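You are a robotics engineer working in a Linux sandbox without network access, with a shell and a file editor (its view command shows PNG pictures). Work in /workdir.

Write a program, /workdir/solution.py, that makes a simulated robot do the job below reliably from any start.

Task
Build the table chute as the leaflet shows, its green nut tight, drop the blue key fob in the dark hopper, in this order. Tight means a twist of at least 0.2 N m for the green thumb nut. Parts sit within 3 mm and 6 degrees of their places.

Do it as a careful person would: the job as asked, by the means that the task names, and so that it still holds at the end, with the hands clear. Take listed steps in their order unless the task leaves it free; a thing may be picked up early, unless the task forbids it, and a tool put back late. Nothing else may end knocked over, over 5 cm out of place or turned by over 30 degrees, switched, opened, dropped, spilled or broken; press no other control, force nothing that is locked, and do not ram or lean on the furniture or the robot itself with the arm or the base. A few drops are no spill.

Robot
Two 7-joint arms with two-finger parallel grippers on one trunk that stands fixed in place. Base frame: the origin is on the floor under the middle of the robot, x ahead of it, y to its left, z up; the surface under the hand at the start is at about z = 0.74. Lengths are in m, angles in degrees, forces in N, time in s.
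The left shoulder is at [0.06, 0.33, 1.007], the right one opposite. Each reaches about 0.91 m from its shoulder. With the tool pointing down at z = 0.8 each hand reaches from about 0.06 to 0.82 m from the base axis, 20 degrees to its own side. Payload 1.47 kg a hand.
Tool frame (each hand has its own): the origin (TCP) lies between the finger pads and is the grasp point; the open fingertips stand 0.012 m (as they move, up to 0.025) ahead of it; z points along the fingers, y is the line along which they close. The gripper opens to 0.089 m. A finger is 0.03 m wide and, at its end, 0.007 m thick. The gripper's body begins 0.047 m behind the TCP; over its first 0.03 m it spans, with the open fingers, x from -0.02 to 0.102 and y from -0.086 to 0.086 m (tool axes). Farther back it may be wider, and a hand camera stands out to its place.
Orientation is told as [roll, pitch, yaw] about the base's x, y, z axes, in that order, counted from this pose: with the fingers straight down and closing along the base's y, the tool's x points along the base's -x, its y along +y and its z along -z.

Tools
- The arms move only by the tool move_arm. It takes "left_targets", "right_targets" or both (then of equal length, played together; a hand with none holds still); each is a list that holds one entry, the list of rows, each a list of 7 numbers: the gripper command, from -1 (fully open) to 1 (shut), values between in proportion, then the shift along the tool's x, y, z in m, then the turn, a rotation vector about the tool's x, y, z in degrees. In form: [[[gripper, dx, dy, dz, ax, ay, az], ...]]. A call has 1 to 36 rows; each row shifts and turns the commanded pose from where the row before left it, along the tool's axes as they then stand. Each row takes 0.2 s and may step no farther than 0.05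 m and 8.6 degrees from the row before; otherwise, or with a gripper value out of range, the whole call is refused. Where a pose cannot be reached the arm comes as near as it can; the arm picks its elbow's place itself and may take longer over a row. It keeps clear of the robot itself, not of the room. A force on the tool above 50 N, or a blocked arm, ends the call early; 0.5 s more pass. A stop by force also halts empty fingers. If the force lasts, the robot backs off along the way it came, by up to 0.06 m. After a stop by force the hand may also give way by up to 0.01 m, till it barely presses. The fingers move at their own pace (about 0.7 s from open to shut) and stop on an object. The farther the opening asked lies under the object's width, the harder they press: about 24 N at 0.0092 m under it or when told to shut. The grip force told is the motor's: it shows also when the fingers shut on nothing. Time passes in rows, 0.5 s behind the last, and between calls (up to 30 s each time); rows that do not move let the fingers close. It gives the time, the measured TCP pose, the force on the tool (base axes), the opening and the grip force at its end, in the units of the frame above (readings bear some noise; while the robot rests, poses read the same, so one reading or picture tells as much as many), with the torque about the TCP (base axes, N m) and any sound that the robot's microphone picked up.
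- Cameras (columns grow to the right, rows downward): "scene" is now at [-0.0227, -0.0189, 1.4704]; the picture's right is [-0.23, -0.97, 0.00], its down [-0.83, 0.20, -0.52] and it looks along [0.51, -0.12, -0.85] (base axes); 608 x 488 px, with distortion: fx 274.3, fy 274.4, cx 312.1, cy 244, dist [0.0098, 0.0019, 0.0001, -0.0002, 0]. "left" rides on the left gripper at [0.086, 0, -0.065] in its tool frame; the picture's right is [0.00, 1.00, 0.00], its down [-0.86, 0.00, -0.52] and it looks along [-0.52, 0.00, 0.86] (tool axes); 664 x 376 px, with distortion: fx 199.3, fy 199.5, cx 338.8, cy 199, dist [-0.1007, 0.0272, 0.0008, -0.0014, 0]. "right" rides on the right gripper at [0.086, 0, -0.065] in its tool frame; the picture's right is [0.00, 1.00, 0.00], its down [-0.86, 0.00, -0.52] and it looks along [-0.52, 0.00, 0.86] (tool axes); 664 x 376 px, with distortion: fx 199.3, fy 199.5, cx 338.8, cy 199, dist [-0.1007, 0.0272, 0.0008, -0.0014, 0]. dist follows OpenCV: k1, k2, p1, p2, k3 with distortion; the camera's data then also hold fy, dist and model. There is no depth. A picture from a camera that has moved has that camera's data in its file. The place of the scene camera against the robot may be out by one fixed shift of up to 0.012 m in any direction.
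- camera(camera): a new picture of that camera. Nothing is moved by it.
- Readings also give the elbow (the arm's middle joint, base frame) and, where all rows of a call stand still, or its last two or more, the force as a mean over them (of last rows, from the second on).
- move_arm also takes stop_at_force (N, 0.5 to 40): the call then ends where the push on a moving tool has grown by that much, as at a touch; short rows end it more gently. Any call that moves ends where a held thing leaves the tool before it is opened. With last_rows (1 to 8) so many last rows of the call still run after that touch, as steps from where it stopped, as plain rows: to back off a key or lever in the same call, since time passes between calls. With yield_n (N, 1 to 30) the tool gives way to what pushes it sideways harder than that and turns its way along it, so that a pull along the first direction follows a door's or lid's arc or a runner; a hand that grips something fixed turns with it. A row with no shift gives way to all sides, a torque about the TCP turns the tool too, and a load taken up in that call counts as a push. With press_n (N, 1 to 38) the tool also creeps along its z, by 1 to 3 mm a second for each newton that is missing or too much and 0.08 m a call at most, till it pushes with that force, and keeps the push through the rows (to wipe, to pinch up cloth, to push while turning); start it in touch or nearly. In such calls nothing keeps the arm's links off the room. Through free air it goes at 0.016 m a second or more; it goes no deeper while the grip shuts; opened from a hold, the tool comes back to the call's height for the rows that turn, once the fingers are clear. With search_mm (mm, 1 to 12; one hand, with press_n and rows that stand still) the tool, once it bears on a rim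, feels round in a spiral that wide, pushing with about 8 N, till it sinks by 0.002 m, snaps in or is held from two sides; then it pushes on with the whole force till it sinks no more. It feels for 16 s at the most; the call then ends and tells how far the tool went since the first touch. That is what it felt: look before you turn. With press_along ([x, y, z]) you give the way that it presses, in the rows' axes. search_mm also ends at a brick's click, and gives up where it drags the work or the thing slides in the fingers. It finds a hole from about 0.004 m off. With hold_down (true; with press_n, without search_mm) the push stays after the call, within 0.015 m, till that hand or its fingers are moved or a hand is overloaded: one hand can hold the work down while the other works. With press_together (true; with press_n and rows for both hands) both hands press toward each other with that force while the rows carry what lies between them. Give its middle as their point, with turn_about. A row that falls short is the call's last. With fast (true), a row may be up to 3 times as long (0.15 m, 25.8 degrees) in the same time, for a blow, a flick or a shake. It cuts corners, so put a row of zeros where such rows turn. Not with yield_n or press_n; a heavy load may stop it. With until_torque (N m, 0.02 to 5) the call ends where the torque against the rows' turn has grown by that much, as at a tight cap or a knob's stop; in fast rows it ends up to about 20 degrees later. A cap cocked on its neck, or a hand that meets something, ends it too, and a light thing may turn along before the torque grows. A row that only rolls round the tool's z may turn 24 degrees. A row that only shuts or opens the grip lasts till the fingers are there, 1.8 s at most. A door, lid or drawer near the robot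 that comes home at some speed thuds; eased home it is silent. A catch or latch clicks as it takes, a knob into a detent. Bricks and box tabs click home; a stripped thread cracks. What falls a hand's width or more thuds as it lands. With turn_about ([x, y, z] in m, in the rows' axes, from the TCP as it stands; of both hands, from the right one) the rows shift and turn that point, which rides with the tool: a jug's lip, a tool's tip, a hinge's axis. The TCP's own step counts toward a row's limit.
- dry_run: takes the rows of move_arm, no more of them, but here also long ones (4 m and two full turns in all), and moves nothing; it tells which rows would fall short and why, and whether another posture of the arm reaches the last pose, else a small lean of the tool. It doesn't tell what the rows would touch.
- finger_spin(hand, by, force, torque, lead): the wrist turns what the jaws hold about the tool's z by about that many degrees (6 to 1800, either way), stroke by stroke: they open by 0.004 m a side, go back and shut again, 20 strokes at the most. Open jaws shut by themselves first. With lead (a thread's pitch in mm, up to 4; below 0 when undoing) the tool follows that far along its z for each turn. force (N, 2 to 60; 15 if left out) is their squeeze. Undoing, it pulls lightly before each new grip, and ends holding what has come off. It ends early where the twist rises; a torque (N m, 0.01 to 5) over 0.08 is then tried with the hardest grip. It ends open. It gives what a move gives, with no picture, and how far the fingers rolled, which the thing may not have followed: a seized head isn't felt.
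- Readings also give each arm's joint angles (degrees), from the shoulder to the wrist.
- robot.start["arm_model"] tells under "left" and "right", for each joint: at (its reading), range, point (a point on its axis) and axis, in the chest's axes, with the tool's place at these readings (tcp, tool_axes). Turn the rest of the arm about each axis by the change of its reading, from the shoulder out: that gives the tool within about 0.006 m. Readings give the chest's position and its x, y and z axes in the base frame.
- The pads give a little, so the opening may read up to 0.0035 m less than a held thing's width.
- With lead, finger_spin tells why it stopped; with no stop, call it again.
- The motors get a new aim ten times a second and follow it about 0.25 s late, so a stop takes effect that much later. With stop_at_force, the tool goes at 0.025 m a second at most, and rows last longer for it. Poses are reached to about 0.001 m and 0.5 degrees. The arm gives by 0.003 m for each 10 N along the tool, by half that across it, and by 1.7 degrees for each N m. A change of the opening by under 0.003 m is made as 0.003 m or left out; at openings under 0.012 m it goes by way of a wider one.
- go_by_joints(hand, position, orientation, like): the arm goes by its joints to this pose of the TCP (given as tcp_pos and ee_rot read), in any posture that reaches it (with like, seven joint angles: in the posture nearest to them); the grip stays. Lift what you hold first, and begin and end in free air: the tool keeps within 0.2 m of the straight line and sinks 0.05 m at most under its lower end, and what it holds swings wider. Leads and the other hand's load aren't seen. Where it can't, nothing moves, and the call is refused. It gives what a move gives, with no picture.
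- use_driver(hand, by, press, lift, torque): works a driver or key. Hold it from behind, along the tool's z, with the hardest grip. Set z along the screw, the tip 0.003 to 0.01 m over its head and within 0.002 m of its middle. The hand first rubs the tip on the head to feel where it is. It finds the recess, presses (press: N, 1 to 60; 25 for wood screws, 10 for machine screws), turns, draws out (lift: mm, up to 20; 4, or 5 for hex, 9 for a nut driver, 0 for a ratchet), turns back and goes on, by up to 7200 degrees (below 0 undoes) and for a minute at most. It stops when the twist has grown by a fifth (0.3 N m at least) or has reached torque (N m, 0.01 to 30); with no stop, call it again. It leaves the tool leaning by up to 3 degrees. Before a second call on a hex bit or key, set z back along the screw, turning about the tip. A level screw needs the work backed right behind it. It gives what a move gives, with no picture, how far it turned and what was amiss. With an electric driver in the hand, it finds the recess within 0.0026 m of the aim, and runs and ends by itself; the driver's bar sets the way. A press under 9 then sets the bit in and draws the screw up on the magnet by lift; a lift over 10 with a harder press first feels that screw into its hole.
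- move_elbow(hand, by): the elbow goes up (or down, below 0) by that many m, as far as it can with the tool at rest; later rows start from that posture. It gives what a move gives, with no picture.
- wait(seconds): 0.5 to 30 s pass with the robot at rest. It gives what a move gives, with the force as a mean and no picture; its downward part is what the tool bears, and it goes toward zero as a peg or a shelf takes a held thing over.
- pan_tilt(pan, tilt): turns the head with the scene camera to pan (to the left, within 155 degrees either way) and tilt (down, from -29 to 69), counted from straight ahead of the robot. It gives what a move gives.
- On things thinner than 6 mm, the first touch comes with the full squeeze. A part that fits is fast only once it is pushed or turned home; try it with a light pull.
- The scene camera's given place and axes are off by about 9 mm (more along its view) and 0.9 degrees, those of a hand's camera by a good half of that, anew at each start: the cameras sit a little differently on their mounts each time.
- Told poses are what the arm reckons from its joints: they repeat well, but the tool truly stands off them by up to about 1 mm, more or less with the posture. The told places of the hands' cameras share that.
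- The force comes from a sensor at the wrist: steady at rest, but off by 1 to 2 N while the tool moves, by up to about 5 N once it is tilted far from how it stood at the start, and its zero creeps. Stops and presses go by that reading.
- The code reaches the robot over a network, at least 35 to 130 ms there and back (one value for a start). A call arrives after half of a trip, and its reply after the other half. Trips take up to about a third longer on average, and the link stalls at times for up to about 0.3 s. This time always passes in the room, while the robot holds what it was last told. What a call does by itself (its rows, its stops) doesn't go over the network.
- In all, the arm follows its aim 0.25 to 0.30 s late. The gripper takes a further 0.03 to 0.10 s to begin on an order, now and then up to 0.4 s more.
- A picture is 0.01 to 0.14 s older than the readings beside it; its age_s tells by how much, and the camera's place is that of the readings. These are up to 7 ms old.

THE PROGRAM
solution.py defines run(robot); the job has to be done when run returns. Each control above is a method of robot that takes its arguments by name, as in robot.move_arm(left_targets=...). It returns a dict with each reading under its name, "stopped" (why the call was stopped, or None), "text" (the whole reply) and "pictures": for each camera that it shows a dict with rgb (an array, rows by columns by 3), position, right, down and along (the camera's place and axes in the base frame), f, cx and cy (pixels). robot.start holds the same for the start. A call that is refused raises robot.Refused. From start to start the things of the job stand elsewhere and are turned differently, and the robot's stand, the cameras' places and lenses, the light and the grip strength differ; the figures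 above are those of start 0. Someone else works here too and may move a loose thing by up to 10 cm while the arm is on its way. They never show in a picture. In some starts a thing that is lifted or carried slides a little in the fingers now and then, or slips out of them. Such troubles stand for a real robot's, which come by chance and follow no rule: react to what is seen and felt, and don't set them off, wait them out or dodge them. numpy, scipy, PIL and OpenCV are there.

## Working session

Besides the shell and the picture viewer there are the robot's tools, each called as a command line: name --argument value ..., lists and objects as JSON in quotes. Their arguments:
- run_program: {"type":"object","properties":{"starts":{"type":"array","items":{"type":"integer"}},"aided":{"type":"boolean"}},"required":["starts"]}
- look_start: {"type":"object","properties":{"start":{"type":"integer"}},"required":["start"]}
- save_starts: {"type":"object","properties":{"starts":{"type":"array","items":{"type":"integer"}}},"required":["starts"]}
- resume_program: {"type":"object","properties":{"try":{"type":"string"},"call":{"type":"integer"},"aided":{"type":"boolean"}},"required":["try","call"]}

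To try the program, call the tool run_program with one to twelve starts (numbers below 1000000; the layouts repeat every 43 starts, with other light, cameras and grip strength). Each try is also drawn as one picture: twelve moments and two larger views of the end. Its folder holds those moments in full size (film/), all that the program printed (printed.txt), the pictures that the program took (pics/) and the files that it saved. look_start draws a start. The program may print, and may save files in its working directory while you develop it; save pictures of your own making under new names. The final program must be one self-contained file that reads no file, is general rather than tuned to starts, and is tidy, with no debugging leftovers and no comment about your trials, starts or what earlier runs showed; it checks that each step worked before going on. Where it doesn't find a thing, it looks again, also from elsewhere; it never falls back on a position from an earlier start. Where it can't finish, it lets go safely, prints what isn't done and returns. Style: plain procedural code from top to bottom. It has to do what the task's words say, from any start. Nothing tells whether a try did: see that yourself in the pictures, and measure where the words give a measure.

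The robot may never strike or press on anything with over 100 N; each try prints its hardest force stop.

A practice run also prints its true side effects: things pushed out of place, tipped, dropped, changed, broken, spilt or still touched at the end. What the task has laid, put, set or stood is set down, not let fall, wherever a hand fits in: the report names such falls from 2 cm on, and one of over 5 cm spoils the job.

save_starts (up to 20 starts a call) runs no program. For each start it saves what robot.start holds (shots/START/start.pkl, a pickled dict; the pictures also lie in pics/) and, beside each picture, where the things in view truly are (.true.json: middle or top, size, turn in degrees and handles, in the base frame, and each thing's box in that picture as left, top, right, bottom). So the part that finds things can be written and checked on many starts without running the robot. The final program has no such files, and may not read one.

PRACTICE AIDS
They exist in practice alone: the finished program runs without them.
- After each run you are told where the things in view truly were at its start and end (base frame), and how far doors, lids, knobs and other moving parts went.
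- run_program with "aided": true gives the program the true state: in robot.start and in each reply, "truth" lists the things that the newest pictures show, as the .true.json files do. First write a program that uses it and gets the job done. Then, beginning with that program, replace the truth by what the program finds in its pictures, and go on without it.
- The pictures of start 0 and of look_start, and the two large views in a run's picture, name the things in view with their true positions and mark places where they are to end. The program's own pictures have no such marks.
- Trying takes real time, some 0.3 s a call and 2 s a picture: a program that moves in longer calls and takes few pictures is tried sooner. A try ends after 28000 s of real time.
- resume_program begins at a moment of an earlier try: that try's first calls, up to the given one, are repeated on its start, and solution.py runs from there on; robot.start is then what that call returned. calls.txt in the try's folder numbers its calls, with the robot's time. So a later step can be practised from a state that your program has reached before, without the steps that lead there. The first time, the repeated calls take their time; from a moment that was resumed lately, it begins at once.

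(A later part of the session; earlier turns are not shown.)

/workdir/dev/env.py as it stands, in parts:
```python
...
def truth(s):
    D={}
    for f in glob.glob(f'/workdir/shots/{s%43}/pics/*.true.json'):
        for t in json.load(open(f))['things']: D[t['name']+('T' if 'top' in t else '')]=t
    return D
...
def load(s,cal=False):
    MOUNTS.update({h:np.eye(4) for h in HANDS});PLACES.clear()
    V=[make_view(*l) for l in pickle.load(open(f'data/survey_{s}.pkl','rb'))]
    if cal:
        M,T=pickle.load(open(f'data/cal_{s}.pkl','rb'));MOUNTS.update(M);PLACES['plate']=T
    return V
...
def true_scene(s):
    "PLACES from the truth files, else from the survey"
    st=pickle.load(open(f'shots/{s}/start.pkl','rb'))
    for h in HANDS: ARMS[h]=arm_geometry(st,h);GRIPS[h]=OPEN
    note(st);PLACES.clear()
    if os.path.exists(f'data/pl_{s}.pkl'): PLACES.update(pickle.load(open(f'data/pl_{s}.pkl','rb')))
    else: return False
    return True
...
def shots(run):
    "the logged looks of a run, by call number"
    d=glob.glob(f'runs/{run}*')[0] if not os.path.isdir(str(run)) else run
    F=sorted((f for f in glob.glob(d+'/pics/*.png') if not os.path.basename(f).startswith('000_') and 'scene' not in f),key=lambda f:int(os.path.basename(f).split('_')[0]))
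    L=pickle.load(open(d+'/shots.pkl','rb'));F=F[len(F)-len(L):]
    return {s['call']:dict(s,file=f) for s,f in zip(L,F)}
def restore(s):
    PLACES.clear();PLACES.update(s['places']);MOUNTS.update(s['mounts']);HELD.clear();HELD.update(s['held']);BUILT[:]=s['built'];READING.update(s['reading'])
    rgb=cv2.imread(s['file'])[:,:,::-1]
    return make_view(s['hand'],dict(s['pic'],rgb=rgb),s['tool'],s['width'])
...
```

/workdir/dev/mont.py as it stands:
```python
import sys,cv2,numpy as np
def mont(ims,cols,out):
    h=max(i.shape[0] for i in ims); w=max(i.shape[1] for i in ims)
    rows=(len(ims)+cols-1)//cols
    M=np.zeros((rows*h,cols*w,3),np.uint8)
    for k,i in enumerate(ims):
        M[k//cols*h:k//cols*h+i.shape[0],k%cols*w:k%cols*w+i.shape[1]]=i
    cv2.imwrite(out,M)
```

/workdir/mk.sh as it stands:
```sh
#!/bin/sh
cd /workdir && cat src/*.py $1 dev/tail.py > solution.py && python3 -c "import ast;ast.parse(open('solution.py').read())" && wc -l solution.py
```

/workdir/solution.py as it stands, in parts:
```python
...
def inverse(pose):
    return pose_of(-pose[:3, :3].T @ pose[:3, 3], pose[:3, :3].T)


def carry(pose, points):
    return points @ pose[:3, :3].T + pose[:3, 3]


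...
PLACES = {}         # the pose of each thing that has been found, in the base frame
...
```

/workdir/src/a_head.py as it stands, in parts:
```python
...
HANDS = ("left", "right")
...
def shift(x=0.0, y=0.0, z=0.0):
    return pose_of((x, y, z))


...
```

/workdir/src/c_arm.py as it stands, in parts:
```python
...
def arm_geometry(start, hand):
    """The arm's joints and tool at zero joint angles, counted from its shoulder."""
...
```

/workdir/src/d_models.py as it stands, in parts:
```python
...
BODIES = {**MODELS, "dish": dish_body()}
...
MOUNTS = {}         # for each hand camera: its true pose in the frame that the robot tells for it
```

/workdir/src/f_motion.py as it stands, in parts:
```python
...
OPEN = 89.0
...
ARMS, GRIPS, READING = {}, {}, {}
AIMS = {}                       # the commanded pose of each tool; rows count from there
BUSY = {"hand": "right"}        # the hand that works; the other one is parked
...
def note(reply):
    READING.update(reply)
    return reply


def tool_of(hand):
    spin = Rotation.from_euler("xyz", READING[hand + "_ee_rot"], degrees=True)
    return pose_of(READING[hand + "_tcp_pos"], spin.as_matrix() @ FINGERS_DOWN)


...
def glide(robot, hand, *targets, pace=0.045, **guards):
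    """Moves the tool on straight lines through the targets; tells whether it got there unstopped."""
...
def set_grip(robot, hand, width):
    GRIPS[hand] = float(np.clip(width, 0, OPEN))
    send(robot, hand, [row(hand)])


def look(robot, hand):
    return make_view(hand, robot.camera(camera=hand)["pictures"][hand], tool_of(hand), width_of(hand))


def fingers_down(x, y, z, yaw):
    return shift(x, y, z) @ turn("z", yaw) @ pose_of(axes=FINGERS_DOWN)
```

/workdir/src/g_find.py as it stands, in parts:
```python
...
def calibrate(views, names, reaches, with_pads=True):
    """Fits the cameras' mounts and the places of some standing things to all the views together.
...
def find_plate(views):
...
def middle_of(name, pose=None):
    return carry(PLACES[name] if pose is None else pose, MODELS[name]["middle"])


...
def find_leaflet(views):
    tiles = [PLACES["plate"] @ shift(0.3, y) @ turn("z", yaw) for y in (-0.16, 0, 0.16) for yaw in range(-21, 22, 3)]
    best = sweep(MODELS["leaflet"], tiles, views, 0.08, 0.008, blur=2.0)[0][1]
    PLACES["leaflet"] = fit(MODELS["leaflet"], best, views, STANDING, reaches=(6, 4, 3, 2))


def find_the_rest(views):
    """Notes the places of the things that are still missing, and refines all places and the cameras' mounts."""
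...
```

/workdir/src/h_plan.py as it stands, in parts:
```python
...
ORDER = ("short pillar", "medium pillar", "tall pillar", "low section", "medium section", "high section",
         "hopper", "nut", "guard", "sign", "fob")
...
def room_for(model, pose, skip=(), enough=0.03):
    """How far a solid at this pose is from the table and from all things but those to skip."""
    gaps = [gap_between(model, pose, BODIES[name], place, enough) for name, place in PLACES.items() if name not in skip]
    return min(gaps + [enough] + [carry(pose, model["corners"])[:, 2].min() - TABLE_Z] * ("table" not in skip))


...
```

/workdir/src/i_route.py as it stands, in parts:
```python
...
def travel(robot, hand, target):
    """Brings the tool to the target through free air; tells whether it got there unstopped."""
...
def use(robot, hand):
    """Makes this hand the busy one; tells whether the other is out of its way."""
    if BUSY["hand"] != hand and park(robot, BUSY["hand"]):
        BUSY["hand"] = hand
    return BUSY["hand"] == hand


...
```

look_start --start 104

```text
time: 0.0
left_tcp_pos: [0.3778, 0.1021, 1.1552]
left_ee_rot: [-0.1, 0.0, 0.0]
left_force: [0.0, 0.0, 0.0]
left_moment: [0.0, 0.0, 0.0]
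left_grip_width: 0.0888
left_grip_force: 0.1
left_joint angles: [49.9, -14.9, -11.7, 101.1, -2.9, 93.4, -141.6]
left_elbow: [0.0511, 0.3559, 1.3033]
right_tcp_pos: [0.3756, -0.27, 1.1317]
right_ee_rot: [0.0, -0.1, 0.2]
right_force: [0.0, 0.0, 0.0]
right_moment: [0.0, 0.0, 0.0]
right_grip_width: 0.0888
right_grip_force: 0.2
right_joint angles: [76.2, -43.9, -38.8, 115.0, -26.2, 100.6, -139.2]
right_elbow: [0.0511, -0.5059, 1.247]
chest position: [-0.0, -0.0001, 1.007]
chest axes: [[1.0, 0.0004, 0.0], [-0.0004, 1.0, 0.0], [0.0, 0.0, 1.0]]
head pan, tilt: [-2.3, 54.1]
pictures: runs/026_start104/pics/000_scene.png, runs/026_start104/pics/000_right.png, runs/026_start104/pics/000_left.png
```

View /workdir/runs/026_start104/pics/000_scene.png

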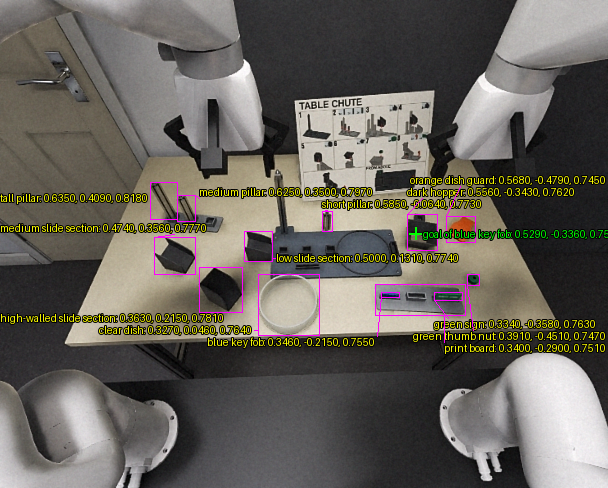

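```bash
cd /workdir; for s in 95 113 121 126 153; do echo == $s; tail -4 runs/025_start$s/dev.txt | cut -c1-200; cat runs/025_start$s/printed.txt | tail -5; ls -l --time-style=full-iso runs/025_start$s | cut -c24-; done; ls -l --time-style=full-iso runs/025_*/film.png runs/025_*/solution.py | cut -c24-; df -h . | tail -1; free -m; python3 - <<'E'
exec(open('dev/env.py').read())
for s in range(43):
    true_scene(s)
    p=PLACES.get('dish')
    if p is None: print(s,'none');continue
    d=carry(inverse(PLACES['plate']),p[:3,3])*1000
    if np.hypot(*d[:2])>5: print(s,d.round(),p[2,:3].round(2))
E
```

```text
== 95
  66  182.3    = follow True  short pillar[-0.2 -0.6 -0.   0.   0.   1.5] sup 0.86 cpu6
  67  182.3    .move_arm l 3 {'stop_at_force': 5}  [498.6 281.1 794.3] F [-0.3 -0.4  0.8]  w40.1   
  68  215.4    .move_arm l 1   [498.7 281.2 794.4] F [-0.3 -0.5  0.9]  w19.9   
  69  219.6    .move_arm l 2 {'stop_at_force': 15}  [498.8 281.5 833.7] F [-0.3 -0.4  0.4]  w19.9   

t   6550 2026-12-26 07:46:30.445923533 +0000 dev.txt
t   4096 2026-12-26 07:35:42.985892580 +0000 pics
t      0 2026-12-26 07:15:34.013834784 +0000 printed.txt
t 116991 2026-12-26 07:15:33.555783181 +0000 solution.py
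== 113
  65  161.6    = sits_home True  sup 0.71 cpu45
  65  161.6  = put home  cpu70
  65  161.6  = next_move <medium pillar left c0.3 w20 tilt 0/0 cam -54/-90 open 40/40>  cpu216
  65  161.6  take  <medium pillar left c0.3 w20 tilt 0/0 cam -54/-90 open 40/40>

t   6474 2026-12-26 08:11:25.809995021 +0000 dev.txt
t   4096 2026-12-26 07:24:45.311461259 +0000 pics
t      0 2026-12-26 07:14:46.645832519 +0000 printed.txt
t 116991 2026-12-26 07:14:46.229832499 +0000 solution.py
== 121
  92  186.6    = sits_home True  sup 0.71 cpu42
  92  186.6  = put home  cpu71
  92  186.6  = next_move <tall pillar left c0.4 w20 tilt 0/0 cam -80/180 open 40/40>  cpu217
  92  186.6  take  <tall pillar left c0.4 w20 tilt 0/0 cam -80/180 open 40/40>

t   9331 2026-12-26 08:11:25.709995016 +0000 dev.txt
t   4096 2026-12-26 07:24:23.741860108 +0000 pics
t      0 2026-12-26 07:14:40.313832217 +0000 printed.txt
t 116991 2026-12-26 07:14:39.938458775 +0000 solution.py
== 126
  90  177.7    = sits_home True  sup 0.82 cpu44
  90  177.7  = put home  cpu45
  90  177.7  = next_move <tall pillar left c0.5 w20 tilt 10/10 cam -94/180 open 40/40>  cpu235
  90  177.7  take  <tall pillar left c0.5 w20 tilt 10/10 cam -94/180 open 40/40>

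t   8966 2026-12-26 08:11:25.633995012 +0000 dev.txt
t   4096 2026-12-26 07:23:58.862456275 +0000 pics
t      0 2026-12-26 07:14:46.753832525 +0000 printed.txt
t 116991 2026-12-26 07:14:46.333813424 +0000 solution.py
== 153
 141  251.0    = find_the_rest None ['nut'] cpu300
 141  251.0  = take_stock None plate [440.5 -65.2] 0.04 missing [] cpu383
 141  251.0  = next_move <short pillar left c1.4 w20 tilt 0/0 cam 139/-90 open 40/40>  cpu3
 141  251.0  take  <short pillar left c1.4 w20 tilt 0/0 cam 139/-90 open 40/40>

t  10902 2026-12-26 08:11:36.109995513 +0000 dev.txt
t   4096 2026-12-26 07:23:54.981818372 +0000 pics
t      0 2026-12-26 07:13:44.545829551 +0000 printed.txt
t 116991 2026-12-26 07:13:44.174489440 +0000 solution.py
t 1156691 1970-01-01 00:00:00.000000000 +0000 runs/025_start100/film.png
t  116991 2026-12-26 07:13:47.654763206 +0000 runs/025_start100/solution.py
t 1239825 1970-01-01 00:00:00.000000000 +0000 runs/025_start104/film.png
t  116991 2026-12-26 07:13:46.750230588 +0000 runs/025_start104/solution.py
t 1196494 1970-01-01 00:00:00.000000000 +0000 runs/025_start108/film.png
t  116991 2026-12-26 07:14:38.824697225 +0000 runs/025_start108/solution.py
t  116991 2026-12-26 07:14:46.229832499 +0000 runs/025_start113/solution.py
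t 1146530 1970-01-01 00:00:00.000000000 +0000 runs/025_start117/film.png
t  116991 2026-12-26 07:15:24.847796575 +0000 runs/025_start117/solution.py
t  116991 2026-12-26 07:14:39.938458775 +0000 runs/025_start121/solution.py
t  116991 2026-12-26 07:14:46.333813424 +0000 runs/025_start126/solution.py
t  116991 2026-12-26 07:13:44.174489440 +0000 runs/025_start153/solution.py
t 1209877 1970-01-01 00:00:00.000000000 +0000 runs/025_start86/film.png
t  116991 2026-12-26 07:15:23.230552315 +0000 runs/025_start86/solution.py
t 1199462 1970-01-01 00:00:00.000000000 +0000 runs/025_start88/film.png
t  116991 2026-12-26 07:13:42.616113438 +0000 runs/025_start88/solution.py
t 1165221 1970-01-01 00:00:00.000000000 +0000 runs/025_start91/film.png
t  116991 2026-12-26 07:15:30.863197828 +0000 runs/025_start91/solution.py
t  116991 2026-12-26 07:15:33.555783181 +0000 runs/025_start95/solution.py
/dev/vda        252G  4.3G   77G   6% /
               total        used        free      shared  buff/cache   available
Mem:            3984         345        3646          13         223        3638
Swap:              0           0           0
0 [-4. -4.  5.] [ 0.06 -0.05  1.  ]
5 [-134.  171.    4.] [0. 0. 1.]
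7 [-156.   80.   -4.] [ 0.08 -0.06  1.  ]
9 [-134.  171.    2.] [ 0.07 -0.07  1.  ]
11 [-134.  195.    1.] [ 0.06 -0.08  0.99]
13 [-128.  145.    4.] [0. 0. 1.]
15 [-145.  140.    4.] [0. 0. 1.]
16 [-143.  137.    4.] [0. 0. 1.]
17 [-146.  145.   -1.] [0.1  0.01 1.  ]
18 [-163.  212.    0.] [0. 0. 1.]
25 [-129.  136.    4.] [0. 0. 1.]
28 [-127.  216.    4.] [0. 0. 1.]
30 [-131.  114.   -2.] [ 0.08 -0.03  1.  ]
34 [-129.  192.    4.] [0. 0. 1.]
```

```bash
cd /workdir; ls -d runs/0* | sed 's/_start.*//' | uniq -c | tr '\n' ' '; echo; grep -l -i "dish" runs/00*/solution.py runs/01[0-5]*/solution.py | head -30; cat dev/lf.py | head -30; cat shots/18/pics/000_scene.true.json | python3 -c "
import json,sys
d=json.load(sys.stdin);print(d.keys())
for t in d['things']: print(t)"
```

```text
      1 runs/004       1 runs/005       1 runs/006      12 runs/007       1 runs/008       1 runs/009       4 runs/010       6 runs/011       1 runs/012       1 runs/013       1 runs/014       1 runs/015       3 runs/016       1 runs/017       4 runs/018       4 runs/019       4 runs/020      12 runs/021      12 runs/022      12 runs/023       9 runs/024      12 runs/025       1 runs/026 
runs/007_start0/solution.py
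runs/007_start11/solution.py
runs/007_start14/solution.py
runs/007_start17/solution.py
runs/007_start22/solution.py
runs/007_start23/solution.py
runs/007_start30/solution.py
runs/007_start32/solution.py
runs/007_start38/solution.py
runs/007_start4/solution.py
runs/007_start7/solution.py
runs/007_start9/solution.py
runs/008_start0/solution.py
runs/009_start0/solution.py
runs/010_start0/solution.py
runs/010_start1/solution.py
runs/010_start2/solution.py
runs/010_start3/solution.py
runs/011_start10/solution.py
runs/011_start15/solution.py
runs/011_start2/solution.py
runs/011_start5/solution.py
runs/011_start6/solution.py
runs/011_start8/solution.py
runs/012_start1/solution.py
runs/013_start3/solution.py
runs/014_start0/solution.py
runs/015_start0/solution.py
exec(open("dev/env.py").read())
ims=[cv2.resize(cv2.imread(f'runs/004_start4/pics/{k}_right.png')[::-1,::-1][:,60:600],None,fx=1.5,fy=1.5,interpolation=cv2.INTER_CUBIC) for k in ('004','013','015','017')]
cv2.imwrite('view/a.png',np.vstack([np.hstack(ims[:2]),np.hstack(ims[2:])]))
dict_keys(['time_s', 'things'])
{'name': 'short pillar', 'centre': [0.585, -0.064, 0.773], 'size': [0.02, 0.02, 0.066], 'yaw': 126.0, 'tilt': 0, 'foot_top_z': [0.74, 0.806], 'box': [315, 223, 323, 238]}
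{'name': 'low slide section', 'centre': [0.5, 0.131, 0.774], 'size': [0.065, 0.056, 0.068], 'yaw': -91.0, 'tilt': 0, 'foot_top_z': [0.74, 0.808], 'box': [255, 238, 277, 262]}
{'name': 'medium pillar', 'centre': [0.625, 0.35, 0.797], 'size': [0.02, 0.02, 0.102], 'yaw': -100.0, 'tilt': 0, 'foot_top_z': [0.746, 0.848], 'box': [203, 210, 217, 230]}
{'name': 'medium slide section', 'centre': [0.474, 0.356, 0.777], 'size': [0.065, 0.056, 0.075], 'yaw': -107.0, 'tilt': 0, 'foot_top_z': [0.74, 0.815], 'box': [185, 242, 217, 272]}
{'name': 'tall pillar', 'centre': [0.635, 0.409, 0.818], 'size': [0.02, 0.02, 0.145], 'yaw': -100.0, 'tilt': 0, 'foot_top_z': [0.746, 0.891], 'box': [182, 199, 203, 229]}
{'name': 'high-walled slide section', 'centre': [0.363, 0.215, 0.781], 'size': [0.068, 0.056, 0.083], 'yaw': -122.0, 'tilt': 0, 'foot_top_z': [0.74, 0.823], 'box': [220, 266, 254, 301]}
{'name': 'dark hopper', 'centre': [0.556, -0.343, 0.762], 'size': [0.083, 0.14, 0.044], 'yaw': -105.0, 'tilt': 0, 'foot_top_z': [0.74, 0.784], 'box': [381, 225, 404, 254]}
{'name': 'green sign', 'centre': [0.334, -0.358, 0.763], 'size': [0.06, 0.005, 0.034], 'yaw': -95.0, 'tilt': 0, 'foot_top_z': [0.746, 0.78], 'box': [402, 285, 423, 292]}
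{'name': 'orange dish guard', 'centre': [0.568, -0.479, 0.745], 'size': [0.058, 0.024, 0.09], 'yaw': -134.0, 'tilt': 81, 'foot_top_z': [0.726, 0.764], 'box': [411, 228, 433, 248]}
{'name': 'green thumb nut', 'centre': [0.391, -0.451, 0.747], 'size': [0.027, 0.027, 0.014], 'yaw': 23.0, 'tilt': 0, 'foot_top_z': [0.74, 0.754], 'box': [427, 272, 436, 280]}
{'name': 'blue key fob', 'centre': [0.346, -0.215, 0.755], 'size': [0.044, 0.019, 0.006], 'yaw': -95.0, 'tilt': 90, 'foot_top_z': [0.746, 0.765], 'box': [362, 285, 375, 289]}
{'name': 'dark hopper', 'top': [0.529, -0.336, 0.754], 'size': [0.048, 0.048], 'yaw': -105.0}
{'name': 'clear dish', 'centre': [0.327, 0.046, 0.764], 'size': [0.152, 0.148, 0.049], 'yaw': -89.0, 'tilt': 0, 'foot_top_z': [0.74, 0.789], 'box': [266, 272, 314, 319]}
{'name': 'print board', 'centre': [0.34, -0.29, 0.751], 'size': [0.22, 0.072, 0.022], 'yaw': -95.0, 'tilt': 0, 'foot_top_z': [0.74, 0.762], 'box': [357, 280, 425, 302]}
```

View /workdir/view/l015.png

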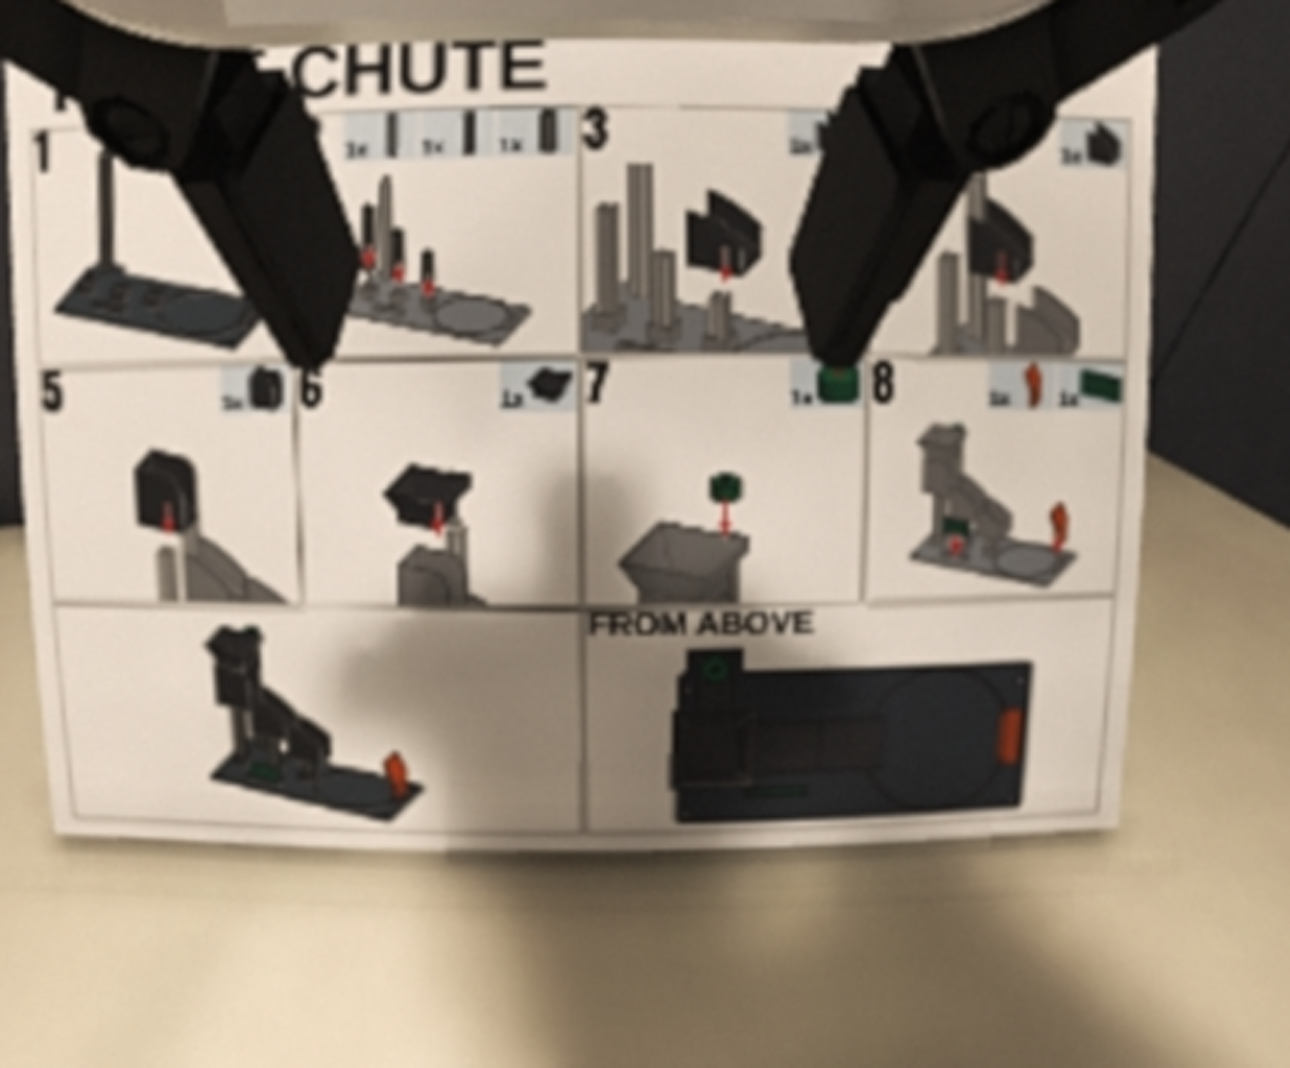

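```bash
cd /workdir; cat > dev/dish.py <<'E'


def run(robot):
    note(robot.start)
    for hand in HANDS:
        ARMS[hand], AIMS[hand] = arm_geometry(robot.start, hand), tool_of(hand)
        GRIPS[hand], MOUNTS[hand] = OPEN, np.eye(4)
    use(robot, "left")
    h = "left"
    set_grip(robot, h, 30)
    glide(robot, h, fingers_down(0.327, 0.118, 1.0, 0), fingers_down(0.327, 0.118, 0.85, 0))
    glide(robot, h, fingers_down(0.327, 0.118, 0.785, 0), stop_at_force=6)
    set_grip(robot, h, 0)
    glide(robot, h, fingers_down(0.327, 0.118, 0.86, 0), fingers_down(0.36, -0.094, 0.86, 0), fingers_down(0.49, -0.094, 0.86, 0))
    glide(robot, h, fingers_down(0.49, -0.094, 0.785, 0), stop_at_force=4)
    set_grip(robot, h, 30)
    glide(robot, h, fingers_down(0.49, -0.094, 0.95, 0))
    look(robot, h)
E
./mk.sh dev/dish.py
```

```text
2249 solution.py
```

run_program --starts '[104]' --aided true

```text
start 104: the program ran to its end; ended at 19 s after 10 calls; force stops 0; side effects: none; picture: runs/027_start104/film.png
truly, at the start (base frame, m): short pillar middle [0.585, -0.064, 0.773], turned 126.0 degrees; low slide section middle [0.5, 0.131, 0.774], turned -91.0 degrees; medium pillar middle [0.625, 0.35, 0.797], turned -100.0 degrees; medium slide section middle [0.474, 0.356, 0.777], turned -107.0 degrees; tall pillar middle [0.635, 0.409, 0.818], turned -100.0 degrees; high-walled slide section middle [0.363, 0.215, 0.781], turned -122.0 degrees; dark hopper middle [0.556, -0.343, 0.762], turned -105.0 degrees; green sign middle [0.334, -0.358, 0.763], turned -95.0 degrees; orange dish guard middle [0.568, -0.479, 0.745], turned -134.0 degrees; green thumb nut middle [0.391, -0.451, 0.747], turned 23.0 degrees; blue key fob middle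 [0.346, -0.215, 0.755], turned -95.0 degrees; dark hopper top [0.529, -0.336, 0.754], turned -105.0 degrees; print board middle [0.34, -0.29, 0.751], turned -95.0 degrees; clear dish middle [0.327, 0.046, 0.764], turned -89.0 degrees
truly, at the end (base frame, m): short pillar middle [0.585, -0.064, 0.773], turned 126.0 degrees; low slide section middle [0.5, 0.131, 0.774], turned -91.0 degrees; medium pillar middle [0.625, 0.35, 0.797], turned -100.0 degrees; medium slide section middle [0.474, 0.356, 0.777], turned -107.0 degrees; tall pillar middle [0.635, 0.409, 0.818], turned -100.0 degrees; high-walled slide section middle [0.363, 0.215, 0.781], turned -122.0 degrees; dark hopper middle [0.556, -0.343, 0.762], turned -105.0 degrees; green sign middle [0.334, -0.358, 0.763], turned -95.0 degrees; orange dish guard middle [0.568, -0.479, 0.745], turned -134.0 degrees; green thumb nut middle [0.391, -0.451, 0.747], turned 23.0 degrees; blue key fob middle [0.346, -0.215, 0.755], turned -95.0 degrees; dark hopper top [0.529, -0.336, 0.754], turned -105.0 degrees; clear dish middle [0.49, -0.165, 0.772], turned -89.0 degrees; print board middle [0.34, -0.29, 0.751], turned -95.0 degrees; chute leaflet middle [0.816, -0.194, 0.873], turned -84.0 degrees
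```

```bash
cd /workdir; cat > dev/dish.py <<'E'


def run(robot):
    note(robot.start)
    for hand in HANDS:
        ARMS[hand], AIMS[hand] = arm_geometry(robot.start, hand), tool_of(hand)
        GRIPS[hand], MOUNTS[hand] = OPEN, np.eye(4)
    T = {t["name"]: t for t in robot.start["truth"] if "centre" in t}
    x, y, z = T["clear dish"]["centre"]
    seated = z > 0.771
    h = "right" if seated else "left"
    BUSY["hand"] = "left" if seated else "right"
    use(robot, h)
    set_grip(robot, h, 30)
    y += 0.072
    to = (0.33, -0.02 + 0.072) if seated else (x, y - 0.085)
    glide(robot, h, fingers_down(x, y, 1.1, 0), fingers_down(x, y, 0.85, 0))
    glide(robot, h, fingers_down(x, y, z + 0.021, 0), stop_at_force=6)
    set_grip(robot, h, 0)
    glide(robot, h, fingers_down(x, y, 0.87, 0), fingers_down(*to, 0.87, 0))
    glide(robot, h, fingers_down(*to, 0.775, 0), stop_at_force=4)
    set_grip(robot, h, 30)
    glide(robot, h, fingers_down(*to, 0.95, 0))
    look(robot, h)
    if not seated:
        h = "right"
        use(robot, h)
        set_grip(robot, h, 0)
        travel(robot, h, fingers_down(0.34, -0.15, 0.95, 0))
        glide(robot, h, fingers_down(0.35, -0.165, 0.8, 0), fingers_down(0.35, -0.165, 0.7675, 0), stop_at_force=4)
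        glide(robot, h, fingers_down(0.342, -0.26, 0.7675, 0), stop_at_force=10)
        glide(robot, h, fingers_down(0.342, -0.25, 0.95, 0))
        look(robot, h)
E
./mk.sh dev/dish.py; python3 - <<'E'
exec(open('dev/env.py').read())
for s in range(43):
    true_scene(s)
    p=PLACES.get('dish')
    d=carry(inverse(PLACES['plate']),p[:3,3])*1000
    if np.hypot(*d[:2])<5:
        r=room_for(BODIES['dish'],shift(0.33,-0.02,0.74),['dish','table'])
        if r>0.005: print(s,PLACES['plate'][:3,3],r,'clear dish' in truth(s))
st=pickle.load(open('shots/18/start.pkl','rb'));print(st.keys());print(st['text'][:300])
E
```

```text
2264 solution.py
12 [ 0.64  -0.166  0.74 ] 0.03 False
14 [ 0.639 -0.065  0.74 ] 0.03 False
19 [ 0.64  -0.166  0.74 ] 0.03 True
21 [ 0.64  -0.116  0.74 ] 0.03 False
27 [ 0.54  -0.166  0.74 ] 0.03 True
29 [ 0.64  -0.216  0.74 ] 0.03 False
32 [ 0.64  -0.166  0.74 ] 0.03 False
38 [ 0.589 -0.115  0.74 ] 0.026323564392025305 False
40 [ 0.59  -0.116  0.74 ] 0.03 True
dict_keys(['stopped', 'text', 'time', 'left_tcp_pos', 'left_ee_rot', 'left_force', 'left_moment', 'left_grip_width', 'left_grip_force', 'left_joint angles', 'left_elbow', 'right_tcp_pos', 'right_ee_rot', 'right_force', 'right_moment', 'right_grip_width', 'right_grip_force', 'right_joint angles', 'right_elbow', 'chest position', 'chest axes', 'head pan, tilt', 'pictures', 'arm_model'])
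time: 0.0
left_tcp_pos: [0.3883, 0.0541, 1.0727]
left_ee_rot: [0.0, -0.1, 0.1]
left_force: [0.0, 0.0, 0.0]
left_moment: [0.0, 0.0, 0.0]
left_grip_width: 0.0888
left_grip_force: 0.0
left_joint angles: [38.8, -9.8, 1.2, 110.2, 0.2, 79.6, -140.0]
left_elbow: [0.061, 0.3281, 1.3049]
right_tcp_pos: [0.34
```

run_program --starts '[104,27]' --aided true

```text
start 104: the program ran to its end; ended at 40 s after 17 calls; force stops 0; side effects: none; picture: runs/028_start104/film.png
truly, at the start (base frame, m): short pillar middle [0.585, -0.064, 0.773], turned 126.0 degrees; low slide section middle [0.5, 0.131, 0.774], turned -91.0 degrees; medium pillar middle [0.625, 0.35, 0.797], turned -100.0 degrees; medium slide section middle [0.474, 0.356, 0.777], turned -107.0 degrees; tall pillar middle [0.635, 0.409, 0.818], turned -100.0 degrees; high-walled slide section middle [0.363, 0.215, 0.781], turned -122.0 degrees; dark hopper middle [0.556, -0.343, 0.762], turned -105.0 degrees; green sign middle [0.334, -0.358, 0.763], turned -95.0 degrees; orange dish guard middle [0.568, -0.479, 0.745], turned -134.0 degrees; green thumb nut middle [0.391, -0.451, 0.747], turned 23.0 degrees; blue key fob middle [0.346, -0.215, 0.755], turned -95.0 degrees; dark hopper top [0.529, -0.336, 0.754], turned -105.0 degrees; print board middle [0.34, -0.29, 0.751], turned -95.0 degrees; clear dish middle [0.327, 0.046, 0.764], turned -89.0 degrees
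truly, at the end (base frame, m): short pillar middle [0.585, -0.064, 0.773], turned 126.0 degrees; low slide section middle [0.5, 0.131, 0.774], turned -91.0 degrees; medium pillar middle [0.625, 0.35, 0.797], turned -100.0 degrees; medium slide section middle [0.474, 0.356, 0.777], turned -107.0 degrees; tall pillar middle [0.635, 0.409, 0.818], turned -100.0 degrees; high-walled slide section middle [0.363, 0.215, 0.781], turned -122.0 degrees; dark hopper middle [0.556, -0.343, 0.762], turned -105.0 degrees; green sign middle [0.339, -0.445, 0.763], turned -91.0 degrees; orange dish guard middle [0.568, -0.479, 0.745], turned -134.0 degrees; green thumb nut middle [0.391, -0.451, 0.747], turned 23.0 degrees; blue key fob middle [0.341, -0.302, 0.755], turned -91.0 degrees; dark hopper top [0.529, -0.336, 0.754], turned -105.0 degrees; print board middle [0.34, -0.377, 0.751], turned -91.0 degrees; clear dish middle [0.327, -0.037, 0.764], turned -89.0 degrees

start 27: the program ran to its end; ended at 21 s after 10 calls; force stops 0; side effects: none; picture: runs/028_start27/film.png
truly, at the start (base frame, m): short pillar middle [0.372, 0.295, 0.773], turned -16.0 degrees; low slide section middle [0.495, 0.14, 0.774], turned -66.0 degrees; medium pillar middle [0.643, 0.272, 0.797], turned -53.0 degrees; medium slide section middle [0.493, 0.333, 0.777], turned -91.0 degrees; tall pillar middle [0.607, 0.32, 0.818], turned -53.0 degrees; high-walled slide section middle [0.395, 0.146, 0.781], turned -2.0 degrees; dark hopper middle [0.551, -0.305, 0.762], turned 93.0 degrees; green sign middle [0.374, -0.328, 0.763], turned -91.0 degrees; orange dish guard middle [0.419, -0.174, 0.748], turned -3.0 degrees; green thumb nut middle [0.517, -0.444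, 0.747], turned 3.0 degrees; blue key fob middle [0.375, -0.185, 0.755], turned -91.0 degrees; dark hopper top [0.579, -0.303, 0.754], turned 93.0 degrees; print board middle [0.374, -0.26, 0.751], turned -91.0 degrees; clear dish middle [0.54, -0.166, 0.772], turned -90.0 degrees
truly, at the end (base frame, m): short pillar middle [0.372, 0.295, 0.773], turned -16.0 degrees; low slide section middle [0.495, 0.14, 0.774], turned -66.0 degrees; medium pillar middle [0.643, 0.272, 0.797], turned -53.0 degrees; medium slide section middle [0.493, 0.333, 0.777], turned -91.0 degrees; tall pillar middle [0.607, 0.32, 0.818], turned -53.0 degrees; high-walled slide section middle [0.395, 0.146, 0.781], turned -2.0 degrees; dark hopper middle [0.551, -0.305, 0.762], turned 93.0 degrees; green sign middle [0.374, -0.328, 0.763], turned -91.0 degrees; orange dish guard middle [0.419, -0.174, 0.748], turned -3.0 degrees; green thumb nut middle [0.517, -0.444, 0.747], turned 3.0 degrees; blue key fob middle [0.375, -0.185, 0.755], turned -91.0 degrees; dark hopper top [0.579, -0.303, 0.754], turned 93.0 degrees; clear dish middle [0.33, -0.02, 0.764], turned -90.0 degrees; print board middle [0.374, -0.26, 0.751], turned -91.0 degrees; pillar board middle [0.643, 0.272, 0.751], turned -53.0 degrees
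```

```bash
cd /workdir; dmesg 2>/dev/null | grep -i "oom\|killed" | tail -5; grep -n '"maps"\|"table"' src/*.py | cut -c1-170; cat > dev/mem.py <<'E'
exec(open('dev/env.py').read())
import resource
rss=lambda:resource.getrusage(resource.RUSAGE_SELF).ru_maxrss//1024
print('base',rss())
S=shots(sys.argv[1]);calls=sorted(S);t=time.process_time()
V=[restore(S[c]) for c in calls if c<=20]
restore(S[calls[8]]);PLACES.clear()
find_plate(V);calibrate(V, ["plate"], (5, 4, 3, 2));find_leaflet(V);find_the_rest(V);print(len(V),rss(),time.process_time()-t)
keep=dict(PLACES),dict(MOUNTS)
V+=[restore(S[c]) for c in calls if 20<c<=int(sys.argv[2])]
PLACES.clear();PLACES.update(keep[0]);MOUNTS.update(keep[1])
find_the_rest(V);print(len(V),rss(),time.process_time()-t,[n for n in ORDER if n not in PLACES])
print(np.array([middle_of(n) for n in ORDER if n in PLACES]).sum(0)*1000)
E
python3 dev/mem.py 024_start67 141 & python3 dev/mem.py 024_start80 41; wait
```

```text
src/e_vision.py:9:            "dist": np.array(picture.get("dist", np.zeros(5)), float), "maps": {}}
src/e_vision.py:57:    if blur not in view["maps"]:
src/e_vision.py:62:        view["maps"][blur] = cv2.GaussianBlur(field * view["clear"][..., None], (0, 0), blur)
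src/e_vision.py:63:    return view["maps"][blur]
src/e_vision.py:68:    if "table" not in view["maps"]:
src/e_vision.py:82:                 "table": np.minimum((0.13 - np.abs(tint) - np.abs(green - red)) / 0.05, (bright + 1.0) / 0.2)}
src/e_vision.py:83:        view["maps"].update({name: np.clip(mark + 0.5, 0, 1) for name, mark in marks.items()})
src/e_vision.py:84:    return view["maps"][colour]
src/g_find.py:180:    return name == "dish" or max(shares) > 0.7 and room_for(MODELS[name], pose, [name, "leaflet", "dish", "table"], 0) > -0.005
src/h_plan.py:133:    return min(gaps + [enough] + [carry(pose, model["corners"])[:, 2].min() - TABLE_Z] * ("table" not in skip))
src/h_plan.py:321:                if elsewhere and on_table(name, goal) and room_for(model, goal, [name, "table"]) > 0.02:
src/h_plan.py:413:              key=lambda way: room_for(BODIES["dish"], shift(*way * NUDGE) @ PLACES["dish"], ["dish", "plate", "table"], 0.005))
src/h_plan.py:434:    least = min(room_for(MODELS[name], raised(place, 0.002), [name, "table"]), MM) - MM
src/h_plan.py:438:            if room_for(MODELS[name], raised(end, 0.002), [name, "table"]) < least or not (on_table(name, end) or way[0] > 0.4):
base 97
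8 294 51.848562431
16 360 55.174600708 []
[5602.504  598.127 8492.367]
base 97
8 293 48.901768129000004
56 906 63.000861325 ['nut']
[4395.469  715.226 7753.73 ]
```

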